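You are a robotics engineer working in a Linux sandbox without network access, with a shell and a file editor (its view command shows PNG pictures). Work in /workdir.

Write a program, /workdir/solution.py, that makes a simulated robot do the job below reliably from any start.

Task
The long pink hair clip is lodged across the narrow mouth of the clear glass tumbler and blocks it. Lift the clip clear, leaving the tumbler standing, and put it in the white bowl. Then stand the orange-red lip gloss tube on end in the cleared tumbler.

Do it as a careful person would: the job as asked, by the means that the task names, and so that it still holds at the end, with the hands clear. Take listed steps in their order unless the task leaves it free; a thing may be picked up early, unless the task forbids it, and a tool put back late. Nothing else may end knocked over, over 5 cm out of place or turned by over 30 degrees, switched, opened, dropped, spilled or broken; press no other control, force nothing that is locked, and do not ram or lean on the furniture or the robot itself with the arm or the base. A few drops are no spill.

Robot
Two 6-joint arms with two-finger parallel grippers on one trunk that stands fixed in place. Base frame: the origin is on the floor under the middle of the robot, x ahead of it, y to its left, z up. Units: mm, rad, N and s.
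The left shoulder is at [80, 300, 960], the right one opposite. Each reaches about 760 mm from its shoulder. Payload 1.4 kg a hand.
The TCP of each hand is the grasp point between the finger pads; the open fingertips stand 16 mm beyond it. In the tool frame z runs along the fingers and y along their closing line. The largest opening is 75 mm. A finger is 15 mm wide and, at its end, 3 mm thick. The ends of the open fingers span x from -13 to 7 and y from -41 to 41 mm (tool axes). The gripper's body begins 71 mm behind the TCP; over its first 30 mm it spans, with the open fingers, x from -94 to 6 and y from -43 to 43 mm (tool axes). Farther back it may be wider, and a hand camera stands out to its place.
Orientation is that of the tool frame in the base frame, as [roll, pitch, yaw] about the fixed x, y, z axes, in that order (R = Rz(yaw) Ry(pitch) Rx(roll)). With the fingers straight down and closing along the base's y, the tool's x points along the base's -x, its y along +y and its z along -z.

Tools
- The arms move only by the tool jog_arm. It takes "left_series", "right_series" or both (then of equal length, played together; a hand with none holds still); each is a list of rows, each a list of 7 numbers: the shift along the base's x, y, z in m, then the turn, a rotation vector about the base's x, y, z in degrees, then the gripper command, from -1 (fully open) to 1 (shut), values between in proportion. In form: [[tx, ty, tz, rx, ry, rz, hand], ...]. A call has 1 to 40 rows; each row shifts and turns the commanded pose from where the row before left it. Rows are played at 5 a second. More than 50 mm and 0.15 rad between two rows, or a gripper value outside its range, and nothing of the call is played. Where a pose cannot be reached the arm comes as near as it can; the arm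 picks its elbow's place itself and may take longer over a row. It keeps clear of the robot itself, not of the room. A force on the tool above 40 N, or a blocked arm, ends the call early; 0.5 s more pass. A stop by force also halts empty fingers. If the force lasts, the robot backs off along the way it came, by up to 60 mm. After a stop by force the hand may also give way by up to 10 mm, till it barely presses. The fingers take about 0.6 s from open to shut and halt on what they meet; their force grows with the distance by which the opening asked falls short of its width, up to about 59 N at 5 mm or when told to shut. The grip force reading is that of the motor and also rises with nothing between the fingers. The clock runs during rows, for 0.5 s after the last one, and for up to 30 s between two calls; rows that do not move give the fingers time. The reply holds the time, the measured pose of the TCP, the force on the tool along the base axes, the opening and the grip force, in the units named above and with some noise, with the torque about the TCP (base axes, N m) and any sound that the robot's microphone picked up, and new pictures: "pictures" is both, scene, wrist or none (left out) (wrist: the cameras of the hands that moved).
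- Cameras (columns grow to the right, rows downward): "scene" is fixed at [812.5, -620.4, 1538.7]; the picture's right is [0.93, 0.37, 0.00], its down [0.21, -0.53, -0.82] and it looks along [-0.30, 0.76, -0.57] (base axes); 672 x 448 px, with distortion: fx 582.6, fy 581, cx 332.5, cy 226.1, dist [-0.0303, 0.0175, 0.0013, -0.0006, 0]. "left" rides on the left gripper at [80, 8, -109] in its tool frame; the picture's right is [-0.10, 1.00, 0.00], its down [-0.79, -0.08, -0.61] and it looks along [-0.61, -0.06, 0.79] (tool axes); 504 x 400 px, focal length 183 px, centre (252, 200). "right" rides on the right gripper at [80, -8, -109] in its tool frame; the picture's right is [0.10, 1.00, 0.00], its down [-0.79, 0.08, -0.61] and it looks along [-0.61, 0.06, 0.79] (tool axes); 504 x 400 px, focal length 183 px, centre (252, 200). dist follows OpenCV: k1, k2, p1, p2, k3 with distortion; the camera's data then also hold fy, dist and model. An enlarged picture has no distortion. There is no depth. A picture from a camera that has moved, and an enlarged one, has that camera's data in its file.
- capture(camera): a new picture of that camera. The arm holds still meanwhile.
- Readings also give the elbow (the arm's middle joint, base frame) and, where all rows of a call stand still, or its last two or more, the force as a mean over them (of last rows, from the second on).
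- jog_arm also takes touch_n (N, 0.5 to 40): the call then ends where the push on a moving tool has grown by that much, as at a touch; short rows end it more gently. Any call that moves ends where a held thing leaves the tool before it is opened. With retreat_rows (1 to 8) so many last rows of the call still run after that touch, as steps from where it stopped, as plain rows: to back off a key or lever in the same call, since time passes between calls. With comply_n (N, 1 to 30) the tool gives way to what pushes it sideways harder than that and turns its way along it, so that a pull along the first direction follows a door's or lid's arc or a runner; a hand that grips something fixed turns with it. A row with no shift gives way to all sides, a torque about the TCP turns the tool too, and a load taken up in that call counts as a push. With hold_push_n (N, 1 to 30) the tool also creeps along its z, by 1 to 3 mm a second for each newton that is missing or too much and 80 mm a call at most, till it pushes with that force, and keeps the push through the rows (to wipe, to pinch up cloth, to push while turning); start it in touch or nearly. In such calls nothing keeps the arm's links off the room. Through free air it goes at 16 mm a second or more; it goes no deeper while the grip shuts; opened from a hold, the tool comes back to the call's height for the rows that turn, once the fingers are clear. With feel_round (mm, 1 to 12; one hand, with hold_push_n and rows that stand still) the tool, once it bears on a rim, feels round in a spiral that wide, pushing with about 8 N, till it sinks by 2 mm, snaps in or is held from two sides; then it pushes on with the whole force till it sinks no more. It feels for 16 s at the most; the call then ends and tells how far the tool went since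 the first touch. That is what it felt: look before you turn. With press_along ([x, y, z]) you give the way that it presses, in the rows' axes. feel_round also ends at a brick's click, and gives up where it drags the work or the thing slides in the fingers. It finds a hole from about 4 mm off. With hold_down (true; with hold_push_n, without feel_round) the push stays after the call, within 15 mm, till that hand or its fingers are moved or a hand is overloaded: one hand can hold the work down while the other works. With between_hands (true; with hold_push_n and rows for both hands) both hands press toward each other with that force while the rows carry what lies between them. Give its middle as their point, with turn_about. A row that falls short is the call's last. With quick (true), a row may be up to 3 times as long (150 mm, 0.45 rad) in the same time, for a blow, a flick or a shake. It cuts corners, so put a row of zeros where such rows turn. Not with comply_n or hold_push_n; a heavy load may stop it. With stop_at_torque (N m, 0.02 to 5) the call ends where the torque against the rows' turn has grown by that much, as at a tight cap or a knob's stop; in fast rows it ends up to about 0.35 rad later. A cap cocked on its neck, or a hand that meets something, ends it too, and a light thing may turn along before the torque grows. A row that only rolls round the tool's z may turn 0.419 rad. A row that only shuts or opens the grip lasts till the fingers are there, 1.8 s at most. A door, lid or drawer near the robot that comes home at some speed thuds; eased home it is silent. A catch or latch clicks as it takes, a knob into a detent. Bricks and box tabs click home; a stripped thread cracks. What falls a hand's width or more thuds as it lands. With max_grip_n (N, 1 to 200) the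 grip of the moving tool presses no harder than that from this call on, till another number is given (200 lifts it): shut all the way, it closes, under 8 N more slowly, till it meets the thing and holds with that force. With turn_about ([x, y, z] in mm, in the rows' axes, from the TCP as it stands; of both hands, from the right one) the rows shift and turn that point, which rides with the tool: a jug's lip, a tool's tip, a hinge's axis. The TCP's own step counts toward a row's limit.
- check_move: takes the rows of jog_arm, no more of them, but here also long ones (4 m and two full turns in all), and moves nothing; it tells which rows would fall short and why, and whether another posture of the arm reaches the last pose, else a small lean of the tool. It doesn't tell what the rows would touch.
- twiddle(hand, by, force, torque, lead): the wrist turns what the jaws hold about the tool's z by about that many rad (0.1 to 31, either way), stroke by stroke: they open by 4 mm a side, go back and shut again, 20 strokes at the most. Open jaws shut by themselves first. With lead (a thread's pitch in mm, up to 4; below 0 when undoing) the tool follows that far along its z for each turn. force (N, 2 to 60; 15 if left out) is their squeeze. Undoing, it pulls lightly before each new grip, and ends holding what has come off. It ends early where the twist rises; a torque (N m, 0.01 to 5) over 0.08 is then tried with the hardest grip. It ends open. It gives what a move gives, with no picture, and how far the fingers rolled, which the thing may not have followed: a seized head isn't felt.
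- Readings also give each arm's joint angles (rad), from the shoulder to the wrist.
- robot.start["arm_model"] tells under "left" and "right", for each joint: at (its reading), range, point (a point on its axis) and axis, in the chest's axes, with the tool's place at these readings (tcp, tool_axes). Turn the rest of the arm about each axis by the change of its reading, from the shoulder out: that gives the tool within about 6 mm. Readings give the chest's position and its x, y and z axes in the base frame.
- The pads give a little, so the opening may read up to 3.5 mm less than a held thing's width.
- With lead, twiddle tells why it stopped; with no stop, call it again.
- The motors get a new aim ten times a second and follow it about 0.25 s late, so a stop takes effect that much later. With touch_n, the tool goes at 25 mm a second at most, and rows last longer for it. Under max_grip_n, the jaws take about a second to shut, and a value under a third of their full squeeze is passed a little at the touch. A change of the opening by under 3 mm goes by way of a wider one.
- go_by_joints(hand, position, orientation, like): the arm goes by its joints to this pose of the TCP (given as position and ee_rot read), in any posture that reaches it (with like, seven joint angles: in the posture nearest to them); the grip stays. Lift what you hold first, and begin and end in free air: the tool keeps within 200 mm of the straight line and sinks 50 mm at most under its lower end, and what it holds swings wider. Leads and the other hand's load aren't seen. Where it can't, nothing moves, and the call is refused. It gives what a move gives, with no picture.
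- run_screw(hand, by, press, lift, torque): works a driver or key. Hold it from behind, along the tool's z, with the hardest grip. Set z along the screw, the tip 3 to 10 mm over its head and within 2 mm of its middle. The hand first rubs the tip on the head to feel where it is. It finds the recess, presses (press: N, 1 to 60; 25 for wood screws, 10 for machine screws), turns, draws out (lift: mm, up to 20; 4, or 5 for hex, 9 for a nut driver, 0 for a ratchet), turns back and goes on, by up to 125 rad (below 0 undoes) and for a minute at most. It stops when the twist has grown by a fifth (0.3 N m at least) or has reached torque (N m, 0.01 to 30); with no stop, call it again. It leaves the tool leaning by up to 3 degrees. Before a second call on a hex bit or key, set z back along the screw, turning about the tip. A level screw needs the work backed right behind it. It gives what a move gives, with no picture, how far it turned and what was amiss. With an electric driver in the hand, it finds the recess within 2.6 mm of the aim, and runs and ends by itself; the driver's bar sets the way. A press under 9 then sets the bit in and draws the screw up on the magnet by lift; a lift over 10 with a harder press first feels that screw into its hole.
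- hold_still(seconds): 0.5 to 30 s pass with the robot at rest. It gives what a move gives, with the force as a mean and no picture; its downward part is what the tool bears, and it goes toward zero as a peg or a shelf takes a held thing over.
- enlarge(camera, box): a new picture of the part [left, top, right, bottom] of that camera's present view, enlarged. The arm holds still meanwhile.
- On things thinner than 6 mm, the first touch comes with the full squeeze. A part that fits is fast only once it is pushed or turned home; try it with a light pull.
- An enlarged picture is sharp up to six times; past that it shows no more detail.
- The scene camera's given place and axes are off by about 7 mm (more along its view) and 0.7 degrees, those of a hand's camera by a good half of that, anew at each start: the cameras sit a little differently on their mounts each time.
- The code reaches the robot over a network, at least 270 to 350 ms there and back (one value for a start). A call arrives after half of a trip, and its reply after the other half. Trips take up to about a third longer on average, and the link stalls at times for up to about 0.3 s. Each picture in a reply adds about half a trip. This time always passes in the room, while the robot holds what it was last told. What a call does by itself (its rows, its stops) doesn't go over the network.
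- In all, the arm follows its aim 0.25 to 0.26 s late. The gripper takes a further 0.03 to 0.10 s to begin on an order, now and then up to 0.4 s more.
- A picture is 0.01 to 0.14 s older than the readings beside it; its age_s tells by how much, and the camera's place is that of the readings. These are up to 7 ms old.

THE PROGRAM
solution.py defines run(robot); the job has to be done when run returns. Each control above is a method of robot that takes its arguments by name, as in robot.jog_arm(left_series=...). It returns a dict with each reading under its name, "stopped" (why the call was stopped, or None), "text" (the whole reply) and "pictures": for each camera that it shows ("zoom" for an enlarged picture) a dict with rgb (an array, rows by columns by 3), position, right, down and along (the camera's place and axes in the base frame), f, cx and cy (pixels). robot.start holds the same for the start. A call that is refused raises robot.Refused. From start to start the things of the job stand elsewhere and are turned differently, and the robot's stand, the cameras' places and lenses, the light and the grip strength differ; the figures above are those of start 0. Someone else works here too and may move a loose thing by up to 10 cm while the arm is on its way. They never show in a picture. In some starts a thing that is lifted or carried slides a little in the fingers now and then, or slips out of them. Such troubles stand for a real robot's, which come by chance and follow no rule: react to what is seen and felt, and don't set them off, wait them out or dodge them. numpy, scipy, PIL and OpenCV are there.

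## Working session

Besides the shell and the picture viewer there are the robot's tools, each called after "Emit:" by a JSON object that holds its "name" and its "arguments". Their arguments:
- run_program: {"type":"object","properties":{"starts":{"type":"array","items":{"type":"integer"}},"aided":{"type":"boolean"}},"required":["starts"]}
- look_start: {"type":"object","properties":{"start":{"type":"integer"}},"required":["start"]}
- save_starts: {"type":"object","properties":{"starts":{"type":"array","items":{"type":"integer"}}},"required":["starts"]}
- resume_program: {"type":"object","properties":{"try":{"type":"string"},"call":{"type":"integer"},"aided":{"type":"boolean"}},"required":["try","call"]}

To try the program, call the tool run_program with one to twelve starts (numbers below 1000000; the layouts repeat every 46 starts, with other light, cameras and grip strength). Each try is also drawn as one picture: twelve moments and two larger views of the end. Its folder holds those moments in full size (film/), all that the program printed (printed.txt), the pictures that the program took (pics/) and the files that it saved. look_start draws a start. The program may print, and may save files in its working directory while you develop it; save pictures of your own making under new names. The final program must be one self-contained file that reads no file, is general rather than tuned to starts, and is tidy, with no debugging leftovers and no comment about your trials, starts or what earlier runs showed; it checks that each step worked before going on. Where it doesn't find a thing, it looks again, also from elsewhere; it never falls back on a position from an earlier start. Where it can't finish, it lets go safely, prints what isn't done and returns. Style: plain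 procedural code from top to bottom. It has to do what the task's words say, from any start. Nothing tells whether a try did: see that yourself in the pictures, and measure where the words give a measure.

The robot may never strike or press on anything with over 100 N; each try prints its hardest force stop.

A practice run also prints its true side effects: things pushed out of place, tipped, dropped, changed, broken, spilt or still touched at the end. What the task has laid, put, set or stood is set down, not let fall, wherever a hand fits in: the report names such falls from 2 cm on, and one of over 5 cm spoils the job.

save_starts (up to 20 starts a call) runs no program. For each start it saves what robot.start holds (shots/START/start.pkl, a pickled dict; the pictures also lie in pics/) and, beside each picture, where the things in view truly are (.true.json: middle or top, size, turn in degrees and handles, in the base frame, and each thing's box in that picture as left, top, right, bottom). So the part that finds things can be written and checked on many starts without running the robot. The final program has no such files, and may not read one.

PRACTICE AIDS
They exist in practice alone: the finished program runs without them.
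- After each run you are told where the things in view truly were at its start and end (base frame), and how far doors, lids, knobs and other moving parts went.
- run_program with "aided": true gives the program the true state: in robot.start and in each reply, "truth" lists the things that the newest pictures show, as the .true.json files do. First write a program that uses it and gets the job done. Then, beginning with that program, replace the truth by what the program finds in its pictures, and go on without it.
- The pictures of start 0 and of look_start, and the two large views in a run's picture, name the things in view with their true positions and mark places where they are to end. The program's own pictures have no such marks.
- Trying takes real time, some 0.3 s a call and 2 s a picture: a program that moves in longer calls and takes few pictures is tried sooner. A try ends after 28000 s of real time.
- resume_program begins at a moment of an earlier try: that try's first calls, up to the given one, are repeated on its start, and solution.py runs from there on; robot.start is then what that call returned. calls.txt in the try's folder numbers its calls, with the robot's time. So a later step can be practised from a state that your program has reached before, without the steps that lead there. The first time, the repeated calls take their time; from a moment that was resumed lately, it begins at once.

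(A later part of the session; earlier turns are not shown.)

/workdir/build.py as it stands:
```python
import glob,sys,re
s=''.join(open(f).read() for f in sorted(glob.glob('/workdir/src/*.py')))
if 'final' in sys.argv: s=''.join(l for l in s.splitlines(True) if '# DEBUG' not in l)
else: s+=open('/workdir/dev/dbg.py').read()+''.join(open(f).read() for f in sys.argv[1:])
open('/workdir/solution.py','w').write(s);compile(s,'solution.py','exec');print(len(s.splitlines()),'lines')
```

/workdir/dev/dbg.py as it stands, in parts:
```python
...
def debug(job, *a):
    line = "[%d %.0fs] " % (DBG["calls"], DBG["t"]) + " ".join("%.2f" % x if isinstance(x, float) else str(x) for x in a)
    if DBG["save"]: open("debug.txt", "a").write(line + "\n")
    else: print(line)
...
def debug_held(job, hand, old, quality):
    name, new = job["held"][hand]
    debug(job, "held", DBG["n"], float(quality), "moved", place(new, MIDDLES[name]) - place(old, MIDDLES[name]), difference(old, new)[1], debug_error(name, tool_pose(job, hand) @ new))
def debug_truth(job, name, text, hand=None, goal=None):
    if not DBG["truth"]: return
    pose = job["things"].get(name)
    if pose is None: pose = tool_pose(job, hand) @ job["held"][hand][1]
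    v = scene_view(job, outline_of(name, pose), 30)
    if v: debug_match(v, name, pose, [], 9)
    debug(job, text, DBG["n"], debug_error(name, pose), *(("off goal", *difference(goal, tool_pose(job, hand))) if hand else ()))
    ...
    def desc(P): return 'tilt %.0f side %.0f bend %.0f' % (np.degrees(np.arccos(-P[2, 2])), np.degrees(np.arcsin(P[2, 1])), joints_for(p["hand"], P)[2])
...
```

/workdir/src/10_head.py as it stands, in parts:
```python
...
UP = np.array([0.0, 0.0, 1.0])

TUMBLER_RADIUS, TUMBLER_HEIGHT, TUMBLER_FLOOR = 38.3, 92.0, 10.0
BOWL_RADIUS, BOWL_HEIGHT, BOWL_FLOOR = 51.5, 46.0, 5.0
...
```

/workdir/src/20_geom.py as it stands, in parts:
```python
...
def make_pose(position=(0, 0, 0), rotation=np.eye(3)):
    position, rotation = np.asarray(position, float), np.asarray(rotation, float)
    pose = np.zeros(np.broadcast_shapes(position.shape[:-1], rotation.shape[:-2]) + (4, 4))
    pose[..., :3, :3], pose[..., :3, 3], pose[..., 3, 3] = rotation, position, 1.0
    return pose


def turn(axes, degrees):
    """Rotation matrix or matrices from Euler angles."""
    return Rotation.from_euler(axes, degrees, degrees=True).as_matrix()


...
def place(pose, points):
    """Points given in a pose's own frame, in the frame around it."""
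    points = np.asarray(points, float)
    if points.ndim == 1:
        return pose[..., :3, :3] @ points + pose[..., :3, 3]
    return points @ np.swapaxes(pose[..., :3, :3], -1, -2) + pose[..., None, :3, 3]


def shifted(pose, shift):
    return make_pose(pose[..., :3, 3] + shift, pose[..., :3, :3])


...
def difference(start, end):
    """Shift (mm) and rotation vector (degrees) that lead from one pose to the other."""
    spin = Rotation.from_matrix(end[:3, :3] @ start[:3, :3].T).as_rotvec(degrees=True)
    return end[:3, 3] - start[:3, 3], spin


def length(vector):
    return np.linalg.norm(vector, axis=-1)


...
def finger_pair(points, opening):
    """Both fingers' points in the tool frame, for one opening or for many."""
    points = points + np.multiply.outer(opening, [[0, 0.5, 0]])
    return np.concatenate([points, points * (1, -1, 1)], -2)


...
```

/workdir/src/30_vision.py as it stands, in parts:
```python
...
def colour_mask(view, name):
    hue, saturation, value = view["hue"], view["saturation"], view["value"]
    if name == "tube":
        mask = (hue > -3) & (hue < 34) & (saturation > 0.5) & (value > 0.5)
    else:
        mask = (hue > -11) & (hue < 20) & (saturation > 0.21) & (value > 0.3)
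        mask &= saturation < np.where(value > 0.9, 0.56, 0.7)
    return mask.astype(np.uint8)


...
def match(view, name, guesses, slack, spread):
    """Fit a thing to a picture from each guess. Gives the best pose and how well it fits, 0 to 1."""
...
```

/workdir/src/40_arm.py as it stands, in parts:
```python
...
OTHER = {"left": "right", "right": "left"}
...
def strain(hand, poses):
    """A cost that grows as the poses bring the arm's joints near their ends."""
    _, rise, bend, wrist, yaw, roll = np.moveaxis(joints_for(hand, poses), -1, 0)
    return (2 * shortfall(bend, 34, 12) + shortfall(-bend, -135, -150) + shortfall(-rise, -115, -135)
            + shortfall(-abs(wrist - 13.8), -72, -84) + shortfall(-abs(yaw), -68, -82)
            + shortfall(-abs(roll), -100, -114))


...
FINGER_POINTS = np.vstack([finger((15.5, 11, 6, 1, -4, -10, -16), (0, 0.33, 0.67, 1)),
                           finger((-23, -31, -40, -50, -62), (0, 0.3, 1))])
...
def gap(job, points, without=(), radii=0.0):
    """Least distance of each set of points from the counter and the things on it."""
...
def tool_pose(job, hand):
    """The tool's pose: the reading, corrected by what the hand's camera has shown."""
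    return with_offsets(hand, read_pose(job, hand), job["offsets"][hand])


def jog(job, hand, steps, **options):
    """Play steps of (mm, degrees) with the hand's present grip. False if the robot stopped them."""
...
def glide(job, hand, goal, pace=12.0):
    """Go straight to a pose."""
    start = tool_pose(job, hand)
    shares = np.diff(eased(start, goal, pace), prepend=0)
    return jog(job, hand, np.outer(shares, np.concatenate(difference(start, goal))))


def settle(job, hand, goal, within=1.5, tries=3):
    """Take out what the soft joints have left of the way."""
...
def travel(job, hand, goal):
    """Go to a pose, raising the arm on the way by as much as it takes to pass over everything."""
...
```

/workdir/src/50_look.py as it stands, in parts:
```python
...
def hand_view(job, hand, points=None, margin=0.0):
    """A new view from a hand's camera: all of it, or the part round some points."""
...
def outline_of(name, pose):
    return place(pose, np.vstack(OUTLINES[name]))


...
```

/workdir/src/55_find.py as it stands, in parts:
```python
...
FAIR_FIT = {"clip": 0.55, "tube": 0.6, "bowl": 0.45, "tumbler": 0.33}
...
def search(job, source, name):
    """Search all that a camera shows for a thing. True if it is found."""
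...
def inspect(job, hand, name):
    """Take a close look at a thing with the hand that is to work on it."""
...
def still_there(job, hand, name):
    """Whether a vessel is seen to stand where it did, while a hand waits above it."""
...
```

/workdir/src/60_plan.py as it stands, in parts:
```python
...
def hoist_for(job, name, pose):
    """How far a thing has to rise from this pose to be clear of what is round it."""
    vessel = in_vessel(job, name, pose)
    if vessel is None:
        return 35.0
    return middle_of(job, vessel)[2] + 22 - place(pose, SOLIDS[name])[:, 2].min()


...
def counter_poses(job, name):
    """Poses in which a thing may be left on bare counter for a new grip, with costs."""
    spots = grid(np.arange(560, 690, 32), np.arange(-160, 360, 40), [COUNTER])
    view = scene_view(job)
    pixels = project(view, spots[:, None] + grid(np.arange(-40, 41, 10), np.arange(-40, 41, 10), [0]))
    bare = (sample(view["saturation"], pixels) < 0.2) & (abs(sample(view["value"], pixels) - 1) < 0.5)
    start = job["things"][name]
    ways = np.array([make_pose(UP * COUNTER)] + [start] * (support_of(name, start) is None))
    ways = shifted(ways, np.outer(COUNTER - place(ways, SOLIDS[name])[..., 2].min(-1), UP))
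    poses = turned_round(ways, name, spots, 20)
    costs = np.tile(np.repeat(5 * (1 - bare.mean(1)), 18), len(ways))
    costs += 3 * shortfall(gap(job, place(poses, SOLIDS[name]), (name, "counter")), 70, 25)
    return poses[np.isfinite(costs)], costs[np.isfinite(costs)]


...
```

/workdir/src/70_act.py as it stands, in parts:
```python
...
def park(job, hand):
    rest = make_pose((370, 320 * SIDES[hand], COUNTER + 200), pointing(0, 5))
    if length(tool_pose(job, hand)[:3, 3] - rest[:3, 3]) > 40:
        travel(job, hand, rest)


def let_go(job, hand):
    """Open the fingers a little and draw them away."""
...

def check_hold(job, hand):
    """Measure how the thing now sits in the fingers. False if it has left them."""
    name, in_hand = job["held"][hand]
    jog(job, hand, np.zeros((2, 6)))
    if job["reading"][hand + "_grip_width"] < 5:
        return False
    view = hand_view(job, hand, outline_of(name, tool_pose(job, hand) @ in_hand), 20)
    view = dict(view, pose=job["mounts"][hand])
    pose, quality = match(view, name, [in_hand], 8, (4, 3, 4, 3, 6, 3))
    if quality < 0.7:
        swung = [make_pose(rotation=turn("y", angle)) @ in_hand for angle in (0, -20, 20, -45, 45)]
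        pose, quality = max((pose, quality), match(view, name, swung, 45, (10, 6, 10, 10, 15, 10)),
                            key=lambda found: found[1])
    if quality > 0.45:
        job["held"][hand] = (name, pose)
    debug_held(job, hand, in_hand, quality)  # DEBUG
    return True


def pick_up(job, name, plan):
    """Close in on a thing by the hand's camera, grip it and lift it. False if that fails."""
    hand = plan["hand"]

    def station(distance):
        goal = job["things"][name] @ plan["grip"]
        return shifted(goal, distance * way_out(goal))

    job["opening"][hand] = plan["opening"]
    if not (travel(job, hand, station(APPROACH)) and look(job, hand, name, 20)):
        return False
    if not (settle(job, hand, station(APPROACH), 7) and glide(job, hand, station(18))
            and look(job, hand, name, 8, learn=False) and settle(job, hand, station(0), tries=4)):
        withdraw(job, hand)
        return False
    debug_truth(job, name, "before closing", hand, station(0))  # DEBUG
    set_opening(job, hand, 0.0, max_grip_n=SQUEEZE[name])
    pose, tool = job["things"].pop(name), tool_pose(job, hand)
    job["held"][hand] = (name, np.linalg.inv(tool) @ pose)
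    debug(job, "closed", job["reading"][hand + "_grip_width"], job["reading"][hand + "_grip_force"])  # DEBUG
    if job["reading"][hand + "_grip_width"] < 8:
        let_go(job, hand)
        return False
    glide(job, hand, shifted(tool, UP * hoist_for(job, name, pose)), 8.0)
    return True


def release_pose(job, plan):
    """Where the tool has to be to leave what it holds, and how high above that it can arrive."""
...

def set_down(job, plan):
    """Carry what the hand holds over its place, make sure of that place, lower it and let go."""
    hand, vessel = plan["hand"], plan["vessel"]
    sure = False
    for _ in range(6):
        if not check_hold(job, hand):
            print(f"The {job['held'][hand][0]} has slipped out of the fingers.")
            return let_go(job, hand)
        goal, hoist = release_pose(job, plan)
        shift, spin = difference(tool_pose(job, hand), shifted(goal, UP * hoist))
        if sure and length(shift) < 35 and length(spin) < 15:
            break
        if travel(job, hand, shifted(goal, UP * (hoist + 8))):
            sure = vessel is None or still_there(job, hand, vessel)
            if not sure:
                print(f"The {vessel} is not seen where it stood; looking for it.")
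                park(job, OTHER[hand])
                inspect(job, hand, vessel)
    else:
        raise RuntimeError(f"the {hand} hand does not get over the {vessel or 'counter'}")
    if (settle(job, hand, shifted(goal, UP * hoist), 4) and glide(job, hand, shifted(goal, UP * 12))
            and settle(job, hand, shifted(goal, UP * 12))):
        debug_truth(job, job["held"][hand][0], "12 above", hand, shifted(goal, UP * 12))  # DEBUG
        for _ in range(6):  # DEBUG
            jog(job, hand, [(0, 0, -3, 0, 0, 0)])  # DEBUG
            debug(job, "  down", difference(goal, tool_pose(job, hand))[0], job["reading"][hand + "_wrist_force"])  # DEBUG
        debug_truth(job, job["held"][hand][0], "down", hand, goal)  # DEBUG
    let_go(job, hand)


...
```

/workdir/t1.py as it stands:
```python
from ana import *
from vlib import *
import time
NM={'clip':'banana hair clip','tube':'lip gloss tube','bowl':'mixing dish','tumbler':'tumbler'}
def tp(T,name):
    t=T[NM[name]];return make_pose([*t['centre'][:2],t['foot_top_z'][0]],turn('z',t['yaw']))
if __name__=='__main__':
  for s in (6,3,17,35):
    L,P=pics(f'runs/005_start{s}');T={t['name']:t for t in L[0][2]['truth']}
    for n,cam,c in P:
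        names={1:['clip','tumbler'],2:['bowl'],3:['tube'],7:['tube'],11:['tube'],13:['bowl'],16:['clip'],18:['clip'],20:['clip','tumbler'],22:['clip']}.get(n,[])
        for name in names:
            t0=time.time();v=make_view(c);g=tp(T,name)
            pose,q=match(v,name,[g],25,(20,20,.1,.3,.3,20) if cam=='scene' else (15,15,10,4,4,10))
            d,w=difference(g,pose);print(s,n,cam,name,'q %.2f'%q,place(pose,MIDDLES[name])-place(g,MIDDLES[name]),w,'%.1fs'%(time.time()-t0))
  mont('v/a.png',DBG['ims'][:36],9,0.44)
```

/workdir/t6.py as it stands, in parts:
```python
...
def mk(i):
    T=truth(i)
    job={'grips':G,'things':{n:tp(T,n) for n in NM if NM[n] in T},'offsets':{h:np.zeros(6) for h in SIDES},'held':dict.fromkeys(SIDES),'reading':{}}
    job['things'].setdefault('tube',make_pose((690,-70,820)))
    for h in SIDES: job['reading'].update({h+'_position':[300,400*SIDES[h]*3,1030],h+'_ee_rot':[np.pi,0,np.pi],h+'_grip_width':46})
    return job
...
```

View /workdir/v/a.png

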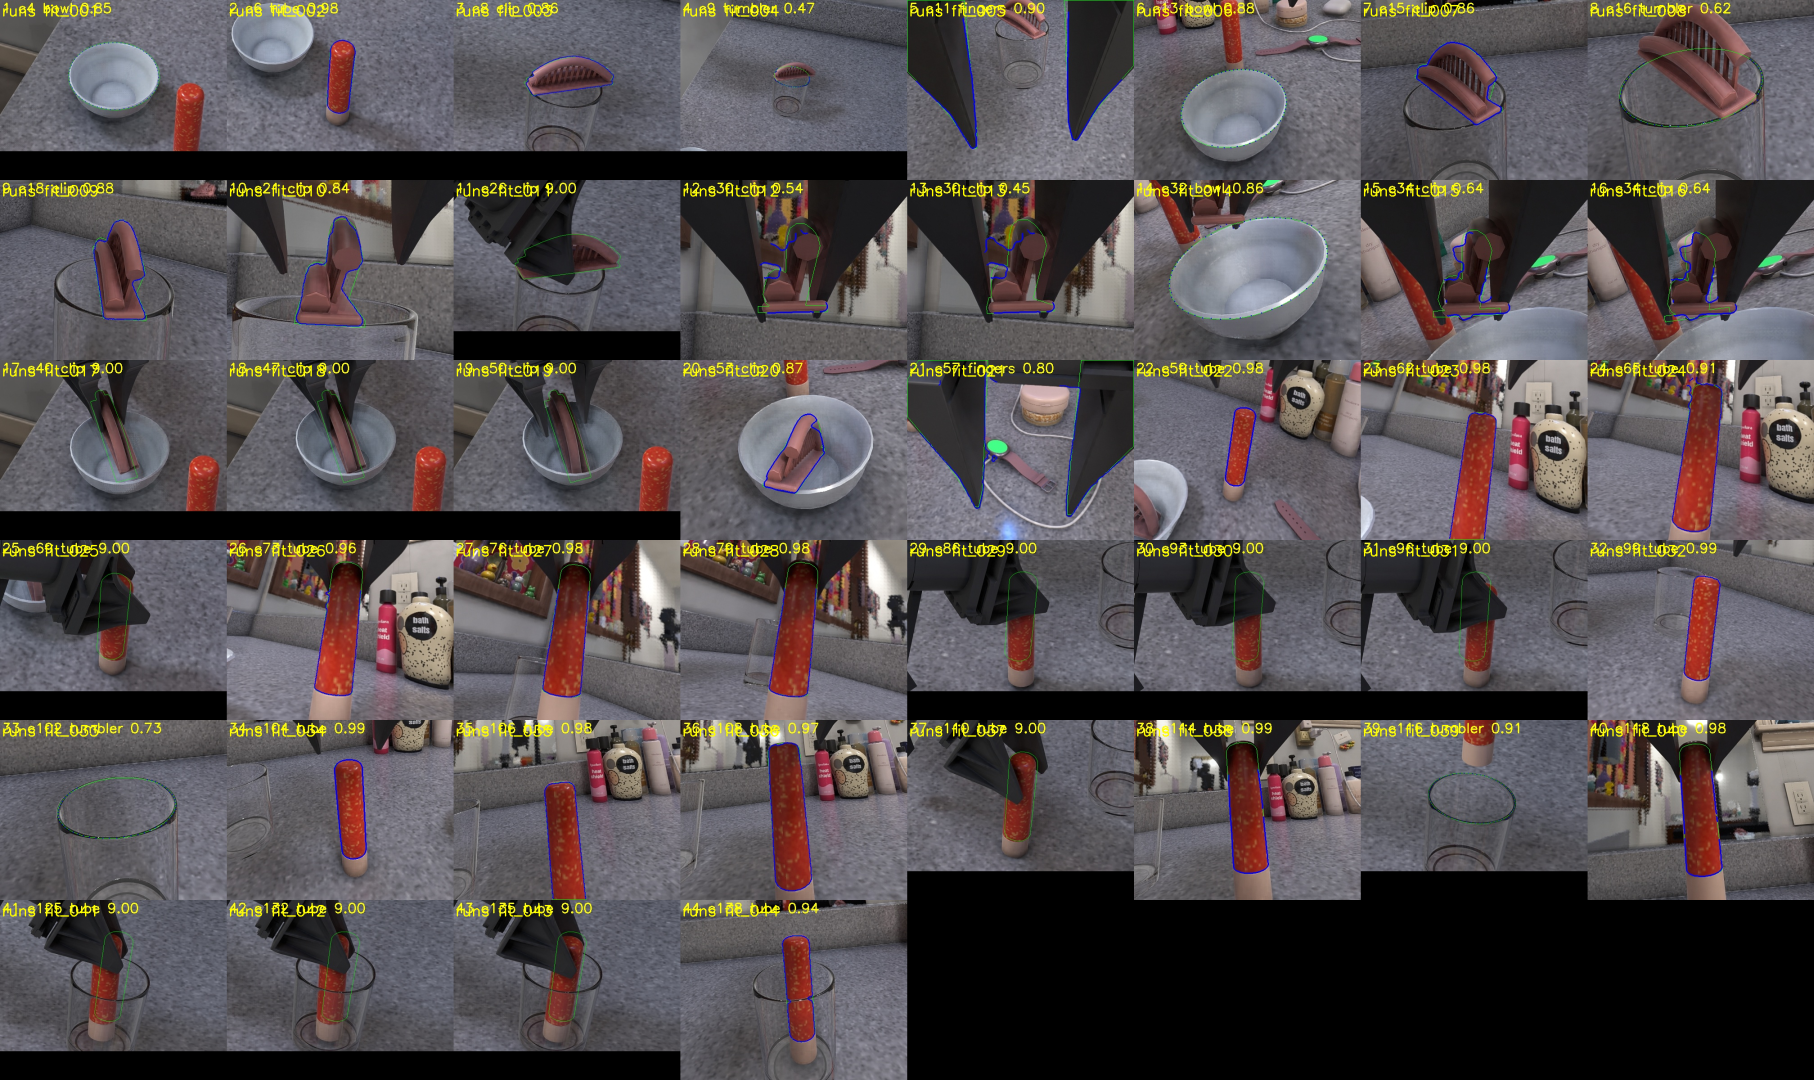

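```bash
cd /workdir && cat > ed.py <<'E'
import glob
def rep(old,new):
    hits=[f for f in glob.glob('/workdir/src/*.py')+['/workdir/dev/dbg.py'] if old in open(f).read()]
    assert len(hits)==1 and open(hits[0]).read().count(old)==1,(hits,old)
    s=open(hits[0]).read();open(hits[0],'w').write(s.replace(old,new))
def fn(name,new):
    """replace a whole function"""
    import re
    for f in glob.glob('/workdir/src/*.py'):
        s=open(f).read();m=re.search(r'^def %s\(.*?(?=\n\n\n|\Z)'%name,s,re.S|re.M)
        if m: open(f,'w').write(s[:m.start()]+new.strip('\n')+(s[m.end():] or '\n'));return
    raise KeyError(name)
E
python3 - <<'E'
from ed import *
rep("38.3, 92.0, 10.0","38.3, 92.0, 12.0")
rep("(saturation > 0.5) & (value > 0.5)","(saturation > 0.5) & (value > 0.3)")
rep('''    glide(job, hand, shifted(tool, UP * hoist_for(job, name, pose)), 8.0)
''','''    settle(job, hand, shifted(tool, UP * hoist_for(job, name, pose)), 6)
''')
rep('''np.repeat(5 * (1 - bare.mean(1)), 18), len(ways))''','''np.repeat(5 * (1 - bare.mean(1)) + length(spots - start[:3, 3]) / 250, 18), len(ways))''')
fn('check_hold','''
def check_hold(job, hand):
    """Measure how the thing now sits in the fingers. False if it has left them."""
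    name, in_hand = job["held"][hand]
    jog(job, hand, np.zeros((2, 6)))
    if job["reading"][hand + "_grip_width"] < 5:
        return False
    view = hand_view(job, hand, outline_of(name, tool_pose(job, hand) @ in_hand), 20)
    view = dict(view, pose=job["mounts"][hand])
    pose, quality = match(view, name, [in_hand], 8, (2, 2, 2, 2, 4, 2))
    if quality < 0.75:
        swung = [make_pose(rotation=turn("y", angle)) @ in_hand for angle in (0, -20, 20, -45, 45)]
        slid, fit_if_slid = match(view, name, swung, 45, (6, 4, 6, 8, 15, 8))
        if fit_if_slid > quality + 0.1:
            pose, quality = slid, fit_if_slid
    if quality >= FAIR_FIT[name]:
        job["held"][hand] = (name, pose)
    debug_held(job, hand, in_hand, quality)  # DEBUG
    return True
''')
fn('set_down','''
def lower(job, hand, goal, beyond):
    """Go down to a pose, and up to beyond mm on, till the hand stalls. False if it stalls too high."""
    height, lost = tool_pose(job, hand)[2, 3] - goal[2, 3], -20.0
    while height > -beyond and lost < (8 if height < 12 else 25):
        step = np.clip(height - 9, 3.5, 35)
        if not glide(job, hand, shifted(goal, UP * (height - step))):
            return False
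        sunk = height - (tool_pose(job, hand)[2, 3] - goal[2, 3])
        height, lost = height - sunk, lost + step - sunk if sunk < 0.4 * step else 0.0
        debug(job, "  down", step, difference(goal, tool_pose(job, hand))[0])  # DEBUG
    return height < 15


def set_down(job, plan):
    """Carry what the hand holds over its place, make sure of that place, lower it and let go."""
    hand, vessel = plan["hand"], plan["vessel"]
    name, sure = job["held"][hand][0], False
    for _ in range(8):
        if not check_hold(job, hand):
            print(f"The {name} has slipped out of the fingers.")
            break
        goal, hoist = release_pose(job, plan)
        above = shifted(goal, UP * hoist)
        shift, spin = difference(tool_pose(job, hand), above)
        if sure and length(shift) < 45 and length(spin) < 15:
            if settle(job, hand, above, 5) and lower(job, hand, goal, 3 if name == "clip" else 10):
                debug_truth(job, name, "down", hand, goal)  # DEBUG
                break
            settle(job, hand, above, 6)
            sure = False
        elif travel(job, hand, shifted(above, UP * 15)):
            sure = vessel is None or still_there(job, hand, vessel)
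            if not sure:
                print(f"The {vessel} is not seen where it stood; looking for it.")
                park(job, OTHER[hand])
                inspect(job, hand, vessel)
    else:
        raise RuntimeError(f"the {name} cannot be lowered to its place")
    let_go(job, hand)
''')
E
cat > t7.py <<'E'
from t6 import *
job=mk(16);st=job['things']['clip'];g,o,c=G['clip'];P=st@g;h='left'
m=np.isfinite(strain(h,P))&(c<9);print(m.sum())
m&=np.isfinite(strain(h,shifted(P,UP*35)));print(m.sum())
gp=gap(job,place(P[m],finger_pair(FINGER_POINTS,o[m])),('clip','counter'))
for k in np.argsort(-gp)[:12]:
    G_=g[m][k];print('gap %.1f cost %.1f open %.0f'%(gp[k],c[m][k],o[m][k]),G_[:3,3],np.degrees(np.arcsin(G_[1:3,1])),desc(h,P[m][k]))
E
python3 t7.py; python3 build.py
```

```text
[25560, 9168] 0.5395097732543945
564
506
gap 0.7 cost 5.4 open 53 [ 7.32 -3.52 17.8 ] [-14.    50.33] tilt  79 side  50 bend  35
gap 0.6 cost 4.2 open 50 [  6.39 -14.59  19.04] [ 0. 90.] tilt  90 side  90 bend  36
gap 0.5 cost 6.9 open 46 [ 16.   -14.59  15.87] [ 0. 70.] tilt  98 side  70 bend  31
gap 0.5 cost 4.2 open 52 [ 6.08 -4.15 16.79] [-14.    43.32] tilt  82 side  43 bend  22
gap 0.5 cost 6.2 open 50 [12.27  4.72 19.04] [ 0. 90.] tilt  90 side  90 bend  18
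gap 0.4 cost 6.2 open 50 [ 17.25 -12.52  19.04] [-0. nan] tilt  90 side -90 bend  57
gap 0.3 cost 4.7 open 50 [ 8.08 -2.73 18.93] [-7.   51.95] tilt  69 side  52 bend  25
gap 0.2 cost 4.2 open 50 [  8.12 -13.77  19.04] [ 0. 90.] tilt  90 side  90 bend  47
gap 0.2 cost 4.2 open 50 [ 10.51 -10.72  19.04] [ 0. 90.] tilt  90 side  90 bend  52
gap 0.2 cost 5.7 open 48 [  9.55 -21.52  18.33] [-7.   51.95] tilt  64 side  52 bend  27
gap 0.1 cost 4.2 open 50 [10.28 -9.62 19.04] [ 0. 90.] tilt  90 side  90 bend  46
gap 0.1 cost 6.9 open 46 [ 17.62 -13.77  15.28] [ 0. 70.] tilt 101 side  70 bend  41
1455 lines/workdir/t7.py:7: RuntimeWarning: invalid value encountered in arcsin
  G_=g[m][k];print('gap %.1f cost %.1f open %.0f'%(gp[k],c[m][k],o[m][k]),G_[:3,3],np.degrees(np.arcsin(G_[1:3,1])),desc(h,P[m][k]))
```

Emit:
{"name": "run_program", "arguments": {"starts": [1,9,13,15,32], "aided": true}}

```text
start 1: the program ran to its end; ended at 329 s after 123 calls; force stops 0; side effects: none; picture: runs/008_start1/film.png
truly, at the start (base frame, mm): banana hair clip middle [631.0, 295.0, 922.0], turned 48.0 degrees; mixing dish middle [735.0, 55.0, 843.0], turned -166.0 degrees; lip gloss tube middle [690.0, -120.0, 850.0], turned -180.0 degrees; tumbler middle [635.0, 292.0, 866.0], turned 48.0 degrees; banana hair clip clasp middle [636.0, 297.0, 932.0], turned to -0.0 degrees (shut 0.0, open 100.0); fitness watch middle [655.0, -275.0, 829.0], turned -120.0 degrees; end vanity drawer middle [653.0, 292.0, 687.0], slid to 0.0 (shut 0.0, open 330.0); shallow vanity drawer middle [654.0, -344.0, 687.0], slid to 0.0 (shut 0.0, open 330.0); lip gloss tube cap middle [690.0, -120.0, 890.0], turned -180.0 degrees; watch cord middle [741.0, -334.0, 877.0];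 blush case lid middle [776.0, -335.0, 868.0], turned to -0.0 degrees (shut 0.0, open 110.0); blush case middle [776.0, -335.0, 853.0], turned -80.0 degrees; balm tin lid middle [778.0, -334.0, 838.0], turned -120.0 degrees; balm tin middle [778.0, -334.0, 830.0], turned -120.0 degrees; dark hair ribbon middle [237.0, 605.0, 1053.0], its own corners [[216.0, 589.0, 927.0], [251.0, 591.0, 925.0], [254.0, 632.0, 938.0], [221.0, 618.0, 935.0]], 12% lying open; soap bar middle [745.0, -476.0, 834.0], turned -72.0 degrees
truly, at the end (base frame, mm): banana hair clip middle [631.0, 295.0, 922.0], turned 48.0 degrees; mixing dish middle [735.0, 55.0, 843.0], turned -166.0 degrees; lip gloss tube middle [690.0, -120.0, 850.0], turned -180.0 degrees; tumbler middle [635.0, 292.0, 866.0], turned 48.0 degrees; banana hair clip clasp middle [636.0, 297.0, 932.0], turned to -0.0 degrees (shut 0.0, open 100.0); dark hair ribbon middle [237.0, 605.0, 1053.0], its own corners [[216.0, 589.0, 927.0], [251.0, 591.0, 925.0], [254.0, 632.0, 938.0], [221.0, 618.0, 935.0]], 12% lying open; fitness watch middle [655.0, -275.0, 829.0], turned -120.0 degrees; charging puck middle [653.0, -278.0, 823.0], turned 180.0 degrees; cat figurine middle [372.0, 648.0, 1152.0], turned 0.0 degrees; tiger hair ribbon middle [168.0, 595.0, 1094.0], its own corners [[131.0, 596.0, 1012.0], [193.0, 586.0, 1006.0], [196.0, 587.0, 1022.0], [140.0, 626.0, 1020.0]], 13% lying open; black hair ribbon middle [253.0, 489.0, 1326.0], its own corners [[217.0, 493.0, 1215.0], [260.0, 487.0, 1208.0], [283.0, 495.0, 1233.0], [235.0, 487.0, 1226.0]], 7% lying open; pillar candle middle [322.0, 656.0, 1171.0], turned -180.0 degrees; sheep figurine middle [515.0, 649.0, 1137.0], turned 0.0 degrees; pillar candle middle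 [274.0, 657.0, 1171.0], turned 180.0 degrees; toadstool figurine middle [438.0, 671.0, 1167.0], turned 0.0 degrees; floral hair ribbon middle [181.0, 487.0, 1316.0], its own corners [[139.0, 493.0, 1187.0], [203.0, 474.0, 1179.0], [224.0, 495.0, 1225.0], [153.0, 484.0, 1215.0]], 7% lying open
truly, parts that move: banana hair clip clasp turns from 0 (shut) to 100 (open) degrees: -0 at the start, -0 to -0 on the way, -0 at the end; end vanity drawer slides from 0 (shut) to 330 (open) mm: 0 at the start, 0 to 0 on the way, 0 at the end; shallow vanity drawer slides from 0 (shut) to 330 (open) mm: 0 at the start, 0 to 0 on the way, 0 at the end; blush case lid turns from 0 (shut) to 110 (open) degrees: -0 at the start, -0 to -0 on the way, -0 at the end
Stopping: the clip would not go into the bowl.
Not done: the hair clip is not in the bowl.
Not done: the lip gloss tube does not stand in the tumbler.

start 9: the program ran to its end; ended at 190 s after 139 calls; force stops 0; side effects: none; picture: runs/008_start9/film.png
truly, at the start (base frame, mm): banana hair clip middle [661.0, 200.0, 922.0], turned 7.0 degrees; mixing dish middle [677.0, 74.0, 843.0], turned -79.0 degrees; lip gloss tube middle [690.0, -70.0, 850.0], turned -180.0 degrees; tumbler middle [662.0, 195.0, 866.0], turned 7.0 degrees; fitness watch middle [655.0, -225.0, 829.0], turned -120.0 degrees; charging puck middle [653.0, -228.0, 823.0], turned 180.0 degrees; banana hair clip clasp middle [666.0, 198.0, 932.0], turned to -0.0 degrees (shut 0.0, open 100.0); shallow vanity drawer middle [654.0, -294.0, 687.0], slid to 0.0 (shut 0.0, open 330.0); end vanity drawer middle [653.0, 342.0, 687.0], slid to 0.0 (shut 0.0, open 330.0); watch cord middle [741.0, -284.0, 877.0]; lip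 gloss tube cap middle [690.0, -70.0, 890.0], turned -180.0 degrees; soap bar middle [745.0, -426.0, 834.0], turned -72.0 degrees; blush case lid middle [776.0, -285.0, 868.0], turned to -0.0 degrees (shut 0.0, open 110.0); blush case middle [776.0, -285.0, 853.0], turned -80.0 degrees; balm tin lid middle [778.0, -284.0, 838.0], turned -120.0 degrees; balm tin middle [778.0, -284.0, 830.0], turned -120.0 degrees
truly, at the end (base frame, mm): banana hair clip middle [683.0, 64.0, 856.0], turned 55.0 degrees; mixing dish middle [674.0, 70.0, 843.0], turned -84.0 degrees; lip gloss tube middle [677.0, 191.0, 862.0], turned -179.0 degrees; tumbler middle [662.0, 195.0, 866.0], turned 7.0 degrees; lip gloss tube cap middle [677.0, 191.0, 902.0], turned -179.0 degrees; fitness watch middle [655.0, -225.0, 829.0], turned -120.0 degrees; watch cord middle [741.0, -284.0, 877.0]; banana hair clip clasp middle [683.0, 69.0, 866.0], turned to -0.0 degrees (shut 0.0, open 100.0); end vanity drawer middle [653.0, 342.0, 687.0], slid to 0.0 (shut 0.0, open 330.0); soap bar middle [745.0, -426.0, 834.0], turned -72.0 degrees; blush case lid middle [776.0, -285.0, 868.0], turned to -0.0 degrees (shut 0.0, open 110.0); shallow vanity drawer middle [654.0, -294.0, 687.0], slid to 0.0 (shut 0.0, open 330.0); blush case middle [776.0, -285.0, 853.0], turned -80.0 degrees; balm tin lid middle [778.0, -284.0, 838.0], turned -120.0 degrees
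truly, parts that move: banana hair clip clasp turns from 0 (shut) to 100 (open) degrees: -0 at the start, -0 to -0 on the way, -0 at the end; shallow vanity drawer slides from 0 (shut) to 330 (open) mm: 0 at the start, 0 to 0 on the way, 0 at the end; end vanity drawer slides from 0 (shut) to 330 (open) mm: 0 at the start, 0 to 0 on the way, 0 at the end; blush case lid turns from 0 (shut) to 110 (open) degrees: -0 at the start, -0 to -0 on the way, -0 at the end
The hair clip lies in the bowl and the lip gloss tube stands in the tumbler.

start 13: the program ran to its end; ended at 39 s after 29 calls; force stops 0; side effects: none; picture: runs/008_start13/film.png
truly, at the start (base frame, mm): banana hair clip middle [711.0, 210.0, 922.0], turned -11.0 degrees; mixing dish middle [732.0, 76.0, 843.0], turned 30.0 degrees; lip gloss tube middle [740.0, -120.0, 850.0], turned -180.0 degrees; tumbler middle [710.0, 205.0, 866.0], turned -11.0 degrees; fitness watch middle [705.0, -275.0, 829.0], turned -120.0 degrees; charging puck middle [703.0, -278.0, 823.0], turned 180.0 degrees; banana hair clip clasp middle [715.0, 206.0, 932.0], turned to -0.0 degrees (shut 0.0, open 100.0); end vanity drawer middle [703.0, 292.0, 687.0], slid to 0.0 (shut 0.0, open 330.0); shallow vanity drawer middle [704.0, -344.0, 687.0], slid to 0.0 (shut 0.0, open 330.0); lip gloss tube cap middle [740.0, -120.0, 890.0], turned -180.0 degrees; watch cord middle [791.0, -334.0, 877.0]; blush case lid middle [826.0, -335.0, 868.0], turned to -0.0 degrees (shut 0.0, open 110.0); blush case middle [826.0, -335.0, 853.0], turned -80.0 degrees; balm tin lid middle [828.0, -334.0, 838.0], turned -120.0 degrees; balm tin middle [828.0, -334.0, 830.0], turned -120.0 degrees; soap bar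 middle [795.0, -476.0, 834.0], turned -72.0 degrees
truly, at the end (base frame, mm): banana hair clip middle [711.0, 210.0, 922.0], turned -11.0 degrees; mixing dish middle [732.0, 76.0, 843.0], turned 30.0 degrees; lip gloss tube middle [740.0, -120.0, 850.0], turned -180.0 degrees; tumbler middle [710.0, 205.0, 866.0], turned -11.0 degrees; banana hair clip clasp middle [715.0, 206.0, 932.0], turned to -0.0 degrees (shut 0.0, open 100.0); black hair ribbon middle [303.0, 489.0, 1326.0], its own corners [[267.0, 493.0, 1215.0], [310.0, 487.0, 1208.0], [333.0, 495.0, 1233.0], [285.0, 487.0, 1226.0]], 7% lying open; floral hair ribbon middle [231.0, 487.0, 1316.0], its own corners [[189.0, 493.0, 1187.0], [253.0, 474.0, 1179.0], [274.0, 495.0, 1225.0], [203.0, 484.0, 1215.0]], 7% lying open; fitness watch middle [705.0, -275.0, 829.0], turned -120.0 degrees; charging puck middle [703.0, -278.0, 823.0], turned 180.0 degrees; swab box middle [618.0, 644.0, 1156.0], turned 0.0 degrees; lip gloss tube cap middle [740.0, -120.0, 890.0], turned -180.0 degrees; watch cord middle [791.0, -334.0, 877.0]
truly, parts that move: banana hair clip clasp turns from 0 (shut) to 100 (open) degrees: -0 at the start, -0 to -0 on the way, -0 at the end; end vanity drawer slides from 0 (shut) to 330 (open) mm: 0 at the start, 0 to 0 on the way, 0 at the end; shallow vanity drawer slides from 0 (shut) to 330 (open) mm: 0 at the start, 0 to 0 on the way, 0 at the end; blush case lid turns from 0 (shut) to 110 (open) degrees: -0 at the start, -0 to -0 on the way, -0 at the end
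Stopping: the left hand's camera does not make out the clip.
Not done: the hair clip is not in the bowl.
Not done: the lip gloss tube does not stand in the tumbler.

start 15: the program ran to its end; ended at 126 s after 77 calls; force stops 0; side effects: mixing dish was pushed out of place; hair clip lid is still touched; picture: runs/008_start15/film.png
truly, at the start (base frame, mm): banana hair clip middle [600.0, 301.0, 922.0], turned 152.0 degrees; mixing dish middle [783.0, 192.0, 843.0], turned 24.0 degrees; lip gloss tube middle [740.0, -20.0, 850.0], turned -180.0 degrees; tumbler middle [602.0, 305.0, 866.0], turned 152.0 degrees; banana hair clip clasp middle [597.0, 305.0, 932.0], turned to -0.0 degrees (shut 0.0, open 100.0); fitness watch middle [705.0, -175.0, 829.0], turned -120.0 degrees; charging puck middle [703.0, -178.0, 823.0], turned 180.0 degrees; shallow vanity drawer middle [704.0, -244.0, 687.0], slid to 0.0 (shut 0.0, open 330.0); end vanity drawer middle [703.0, 392.0, 687.0], slid to 0.0 (shut 0.0, open 330.0); watch cord middle [791.0, -234.0, 877.0]; soap bar middle [795.0, -376.0, 834.0], turned -72.0 degrees; blush case lid middle [826.0, -235.0, 868.0], turned to -0.0 degrees (shut 0.0, open 110.0); blush case middle [826.0, -235.0, 853.0], turned -80.0 degrees; balm tin lid middle [828.0, -234.0, 838.0], turned -120.0 degrees; balm tin middle [828.0, -234.0, 830.0], turned -120.0 degrees; lip gloss tube cap middle [740.0, -20.0, 890.0], turned -180.0 degrees
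truly, at the end (base frame, mm): mixing dish middle [730.0, 150.0, 843.0], turned 89.0 degrees; lip gloss tube middle [740.0, -20.0, 850.0], turned -180.0 degrees; tumbler middle [602.0, 305.0, 866.0], turned 152.0 degrees; banana hair clip clasp middle [376.0, 317.0, 1010.0], turned to 74.2 degrees (shut 0.0, open 100.0); dark hair ribbon middle [287.0, 705.0, 1053.0], its own corners [[266.0, 689.0, 927.0], [301.0, 691.0, 925.0], [304.0, 732.0, 938.0], [271.0, 718.0, 935.0]], 12% lying open; washcloth middle [142.0, -592.0, 825.0], its own corners [[290.0, -535.0, 823.0], [10.0, -510.0, 823.0], [8.0, -516.0, 829.0], [287.0, -540.0, 829.0]], 53% lying open; fitness watch middle [705.0, -175.0, 829.0], turned -120.0 degrees; black hair ribbon middle [303.0, 589.0, 1326.0], its own corners [[267.0, 593.0, 1215.0], [310.0, 587.0, 1208.0], [333.0, 595.0, 1233.0], [285.0, 587.0, 1226.0]], 7% lying open; charging puck middle [703.0, -178.0, 823.0], turned 180.0 degrees; tiger hair ribbon middle [218.0, 695.0, 1094.0], its own corners [[181.0, 696.0, 1012.0], [243.0, 686.0, 1006.0], [246.0, 687.0, 1022.0], [190.0, 726.0, 1020.0]], 13% lying open; floral hair ribbon middle [231.0, 587.0, 1316.0], its own corners [[189.0, 593.0, 1187.0], [253.0, 574.0, 1179.0], [274.0, 595.0, 1225.0], [203.0, 584.0, 1215.0]], 7% lying open; rose hair ribbon middle [153.0, 590.0, 1301.0], its own corners [[107.0, 595.0, 1154.0], [168.0, 584.0, 1144.0], [200.0, 608.0, 1205.0], [136.0, 587.0, 1188.0]], 7% lying open; cat figurine middle [422.0, 748.0, 1152.0], turned 0.0 degrees
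truly, parts that move: banana hair clip clasp turns from 0 (shut) to 100 (open) degrees: -0 at the start, -0 to 100 on the way, 74.2 at the end; shallow vanity drawer slides from 0 (shut) to 330 (open) mm: 0 at the start, 0 to 0 on the way, 0 at the end; end vanity drawer slides from 0 (shut) to 330 (open) mm: 0 at the start, 0 to 0 on the way, 0 at the end; blush case lid turns from 0 (shut) to 110 (open) degrees: -0 at the start, -0 to -0 on the way, -0 at the end
The left arm was stopped: stopped in row 2 (left hand): the arm was blocked; the commanded pose is now the measured one
The bowl is not seen where it stood; looking for it.
The bowl is not seen where it stood; looking for it.
Stopping: the clip cannot be lowered to its place.
Not done: the hair clip is not in the bowl.
Not done: the lip gloss tube does not stand in the tumbler.

start 32: the program ran to its end; ended at 201 s after 125 calls; force stops 0; side effects: none; picture: runs/008_start32/film.png
truly, at the start (base frame, mm): banana hair clip middle [739.0, 134.0, 922.0], turned 147.0 degrees; mixing dish middle [572.0, 80.0, 843.0], turned -100.0 degrees; lip gloss tube middle [740.0, -70.0, 850.0], turned -180.0 degrees; tumbler middle [742.0, 138.0, 866.0], turned 147.0 degrees; fitness watch middle [705.0, -225.0, 829.0], turned -120.0 degrees; charging puck middle [703.0, -228.0, 823.0], turned 180.0 degrees; shallow vanity drawer middle [704.0, -294.0, 687.0], slid to 0.0 (shut 0.0, open 330.0); end vanity drawer middle [703.0, 342.0, 687.0], slid to 0.0 (shut 0.0, open 330.0); banana hair clip clasp middle [737.0, 139.0, 932.0], turned to -0.0 degrees (shut 0.0, open 100.0); watch cord middle [791.0, -284.0, 877.0]; dark hair ribbon middle [287.0, 655.0, 1053.0], its own corners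 [[266.0, 639.0, 927.0], [301.0, 641.0, 925.0], [304.0, 682.0, 938.0], [271.0, 668.0, 935.0]], 12% lying open; lip gloss tube cap middle [740.0, -70.0, 890.0], turned -180.0 degrees; soap bar middle [795.0, -426.0, 834.0], turned -72.0 degrees; blush case lid middle [826.0, -285.0, 868.0], turned to -0.0 degrees (shut 0.0, open 110.0); blush case middle [826.0, -285.0, 853.0], turned -80.0 degrees; balm tin lid middle [828.0, -284.0, 838.0], turned -120.0 degrees
truly, at the end (base frame, mm): banana hair clip middle [557.0, 69.0, 858.0], turned 115.0 degrees; mixing dish middle [572.0, 80.0, 843.0], turned -100.0 degrees; lip gloss tube middle [746.0, 133.0, 862.0], turned 179.0 degrees; tumbler middle [742.0, 138.0, 866.0], turned 147.0 degrees; banana hair clip clasp middle [563.0, 77.0, 869.0], turned to 4.5 degrees (shut 0.0, open 100.0); dark hair ribbon middle [287.0, 655.0, 1053.0], its own corners [[266.0, 639.0, 927.0], [301.0, 641.0, 925.0], [304.0, 682.0, 938.0], [271.0, 668.0, 935.0]], 12% lying open; tiger hair ribbon middle [218.0, 645.0, 1094.0], its own corners [[181.0, 646.0, 1012.0], [243.0, 636.0, 1006.0], [246.0, 637.0, 1022.0], [190.0, 676.0, 1020.0]], 13% lying open; black hair ribbon middle [303.0, 539.0, 1326.0], its own corners [[267.0, 543.0, 1215.0], [310.0, 537.0, 1208.0], [333.0, 545.0, 1233.0], [285.0, 537.0, 1226.0]], 7% lying open; floral hair ribbon middle [231.0, 537.0, 1316.0], its own corners [[189.0, 543.0, 1187.0], [253.0, 524.0, 1179.0], [274.0, 545.0, 1225.0], [203.0, 534.0, 1215.0]], 7% lying open; fitness watch middle [705.0, -225.0, 829.0], turned -120.0 degrees; cat figurine middle [422.0, 698.0, 1152.0], turned 0.0 degrees; rose hair ribbon middle [153.0, 540.0, 1301.0], its own corners [[107.0, 545.0, 1154.0], [168.0, 534.0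, 1144.0], [200.0, 558.0, 1205.0], [136.0, 537.0, 1188.0]], 7% lying open; pillar candle middle [372.0, 706.0, 1171.0], turned -180.0 degrees; pillar candle middle [324.0, 707.0, 1171.0], turned 180.0 degrees; lip gloss tube cap middle [746.0, 133.0, 902.0], turned 179.0 degrees; washcloth middle [142.0, -642.0, 825.0], its own corners [[290.0, -585.0, 823.0], [10.0, -560.0, 823.0], [8.0, -566.0, 829.0], [287.0, -590.0, 829.0]], 53% lying open
truly, parts that move: shallow vanity drawer slides from 0 (shut) to 330 (open) mm: 0 at the start, 0 to 0 on the way, 0 at the end; end vanity drawer slides from 0 (shut) to 330 (open) mm: 0 at the start, 0 to 0 on the way, 0 at the end; banana hair clip clasp turns from 0 (shut) to 100 (open) degrees: -0 at the start, -0 to 54.7 on the way, 4.5 at the end; blush case lid turns from 0 (shut) to 110 (open) degrees: -0 at the start, -0 to -0 on the way, -0 at the end; hair oil bottle pump slides from 0 (shut) to 12 (open) mm: -0 at the start, -0 to -0 on the way, -0 at the end
The left arm was stopped: stopped in row 6 (left hand): the held thing left the tool; the commanded pose is now the measured one
The hair clip lies in the bowl and the lip gloss tube stands in the tumbler.
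```

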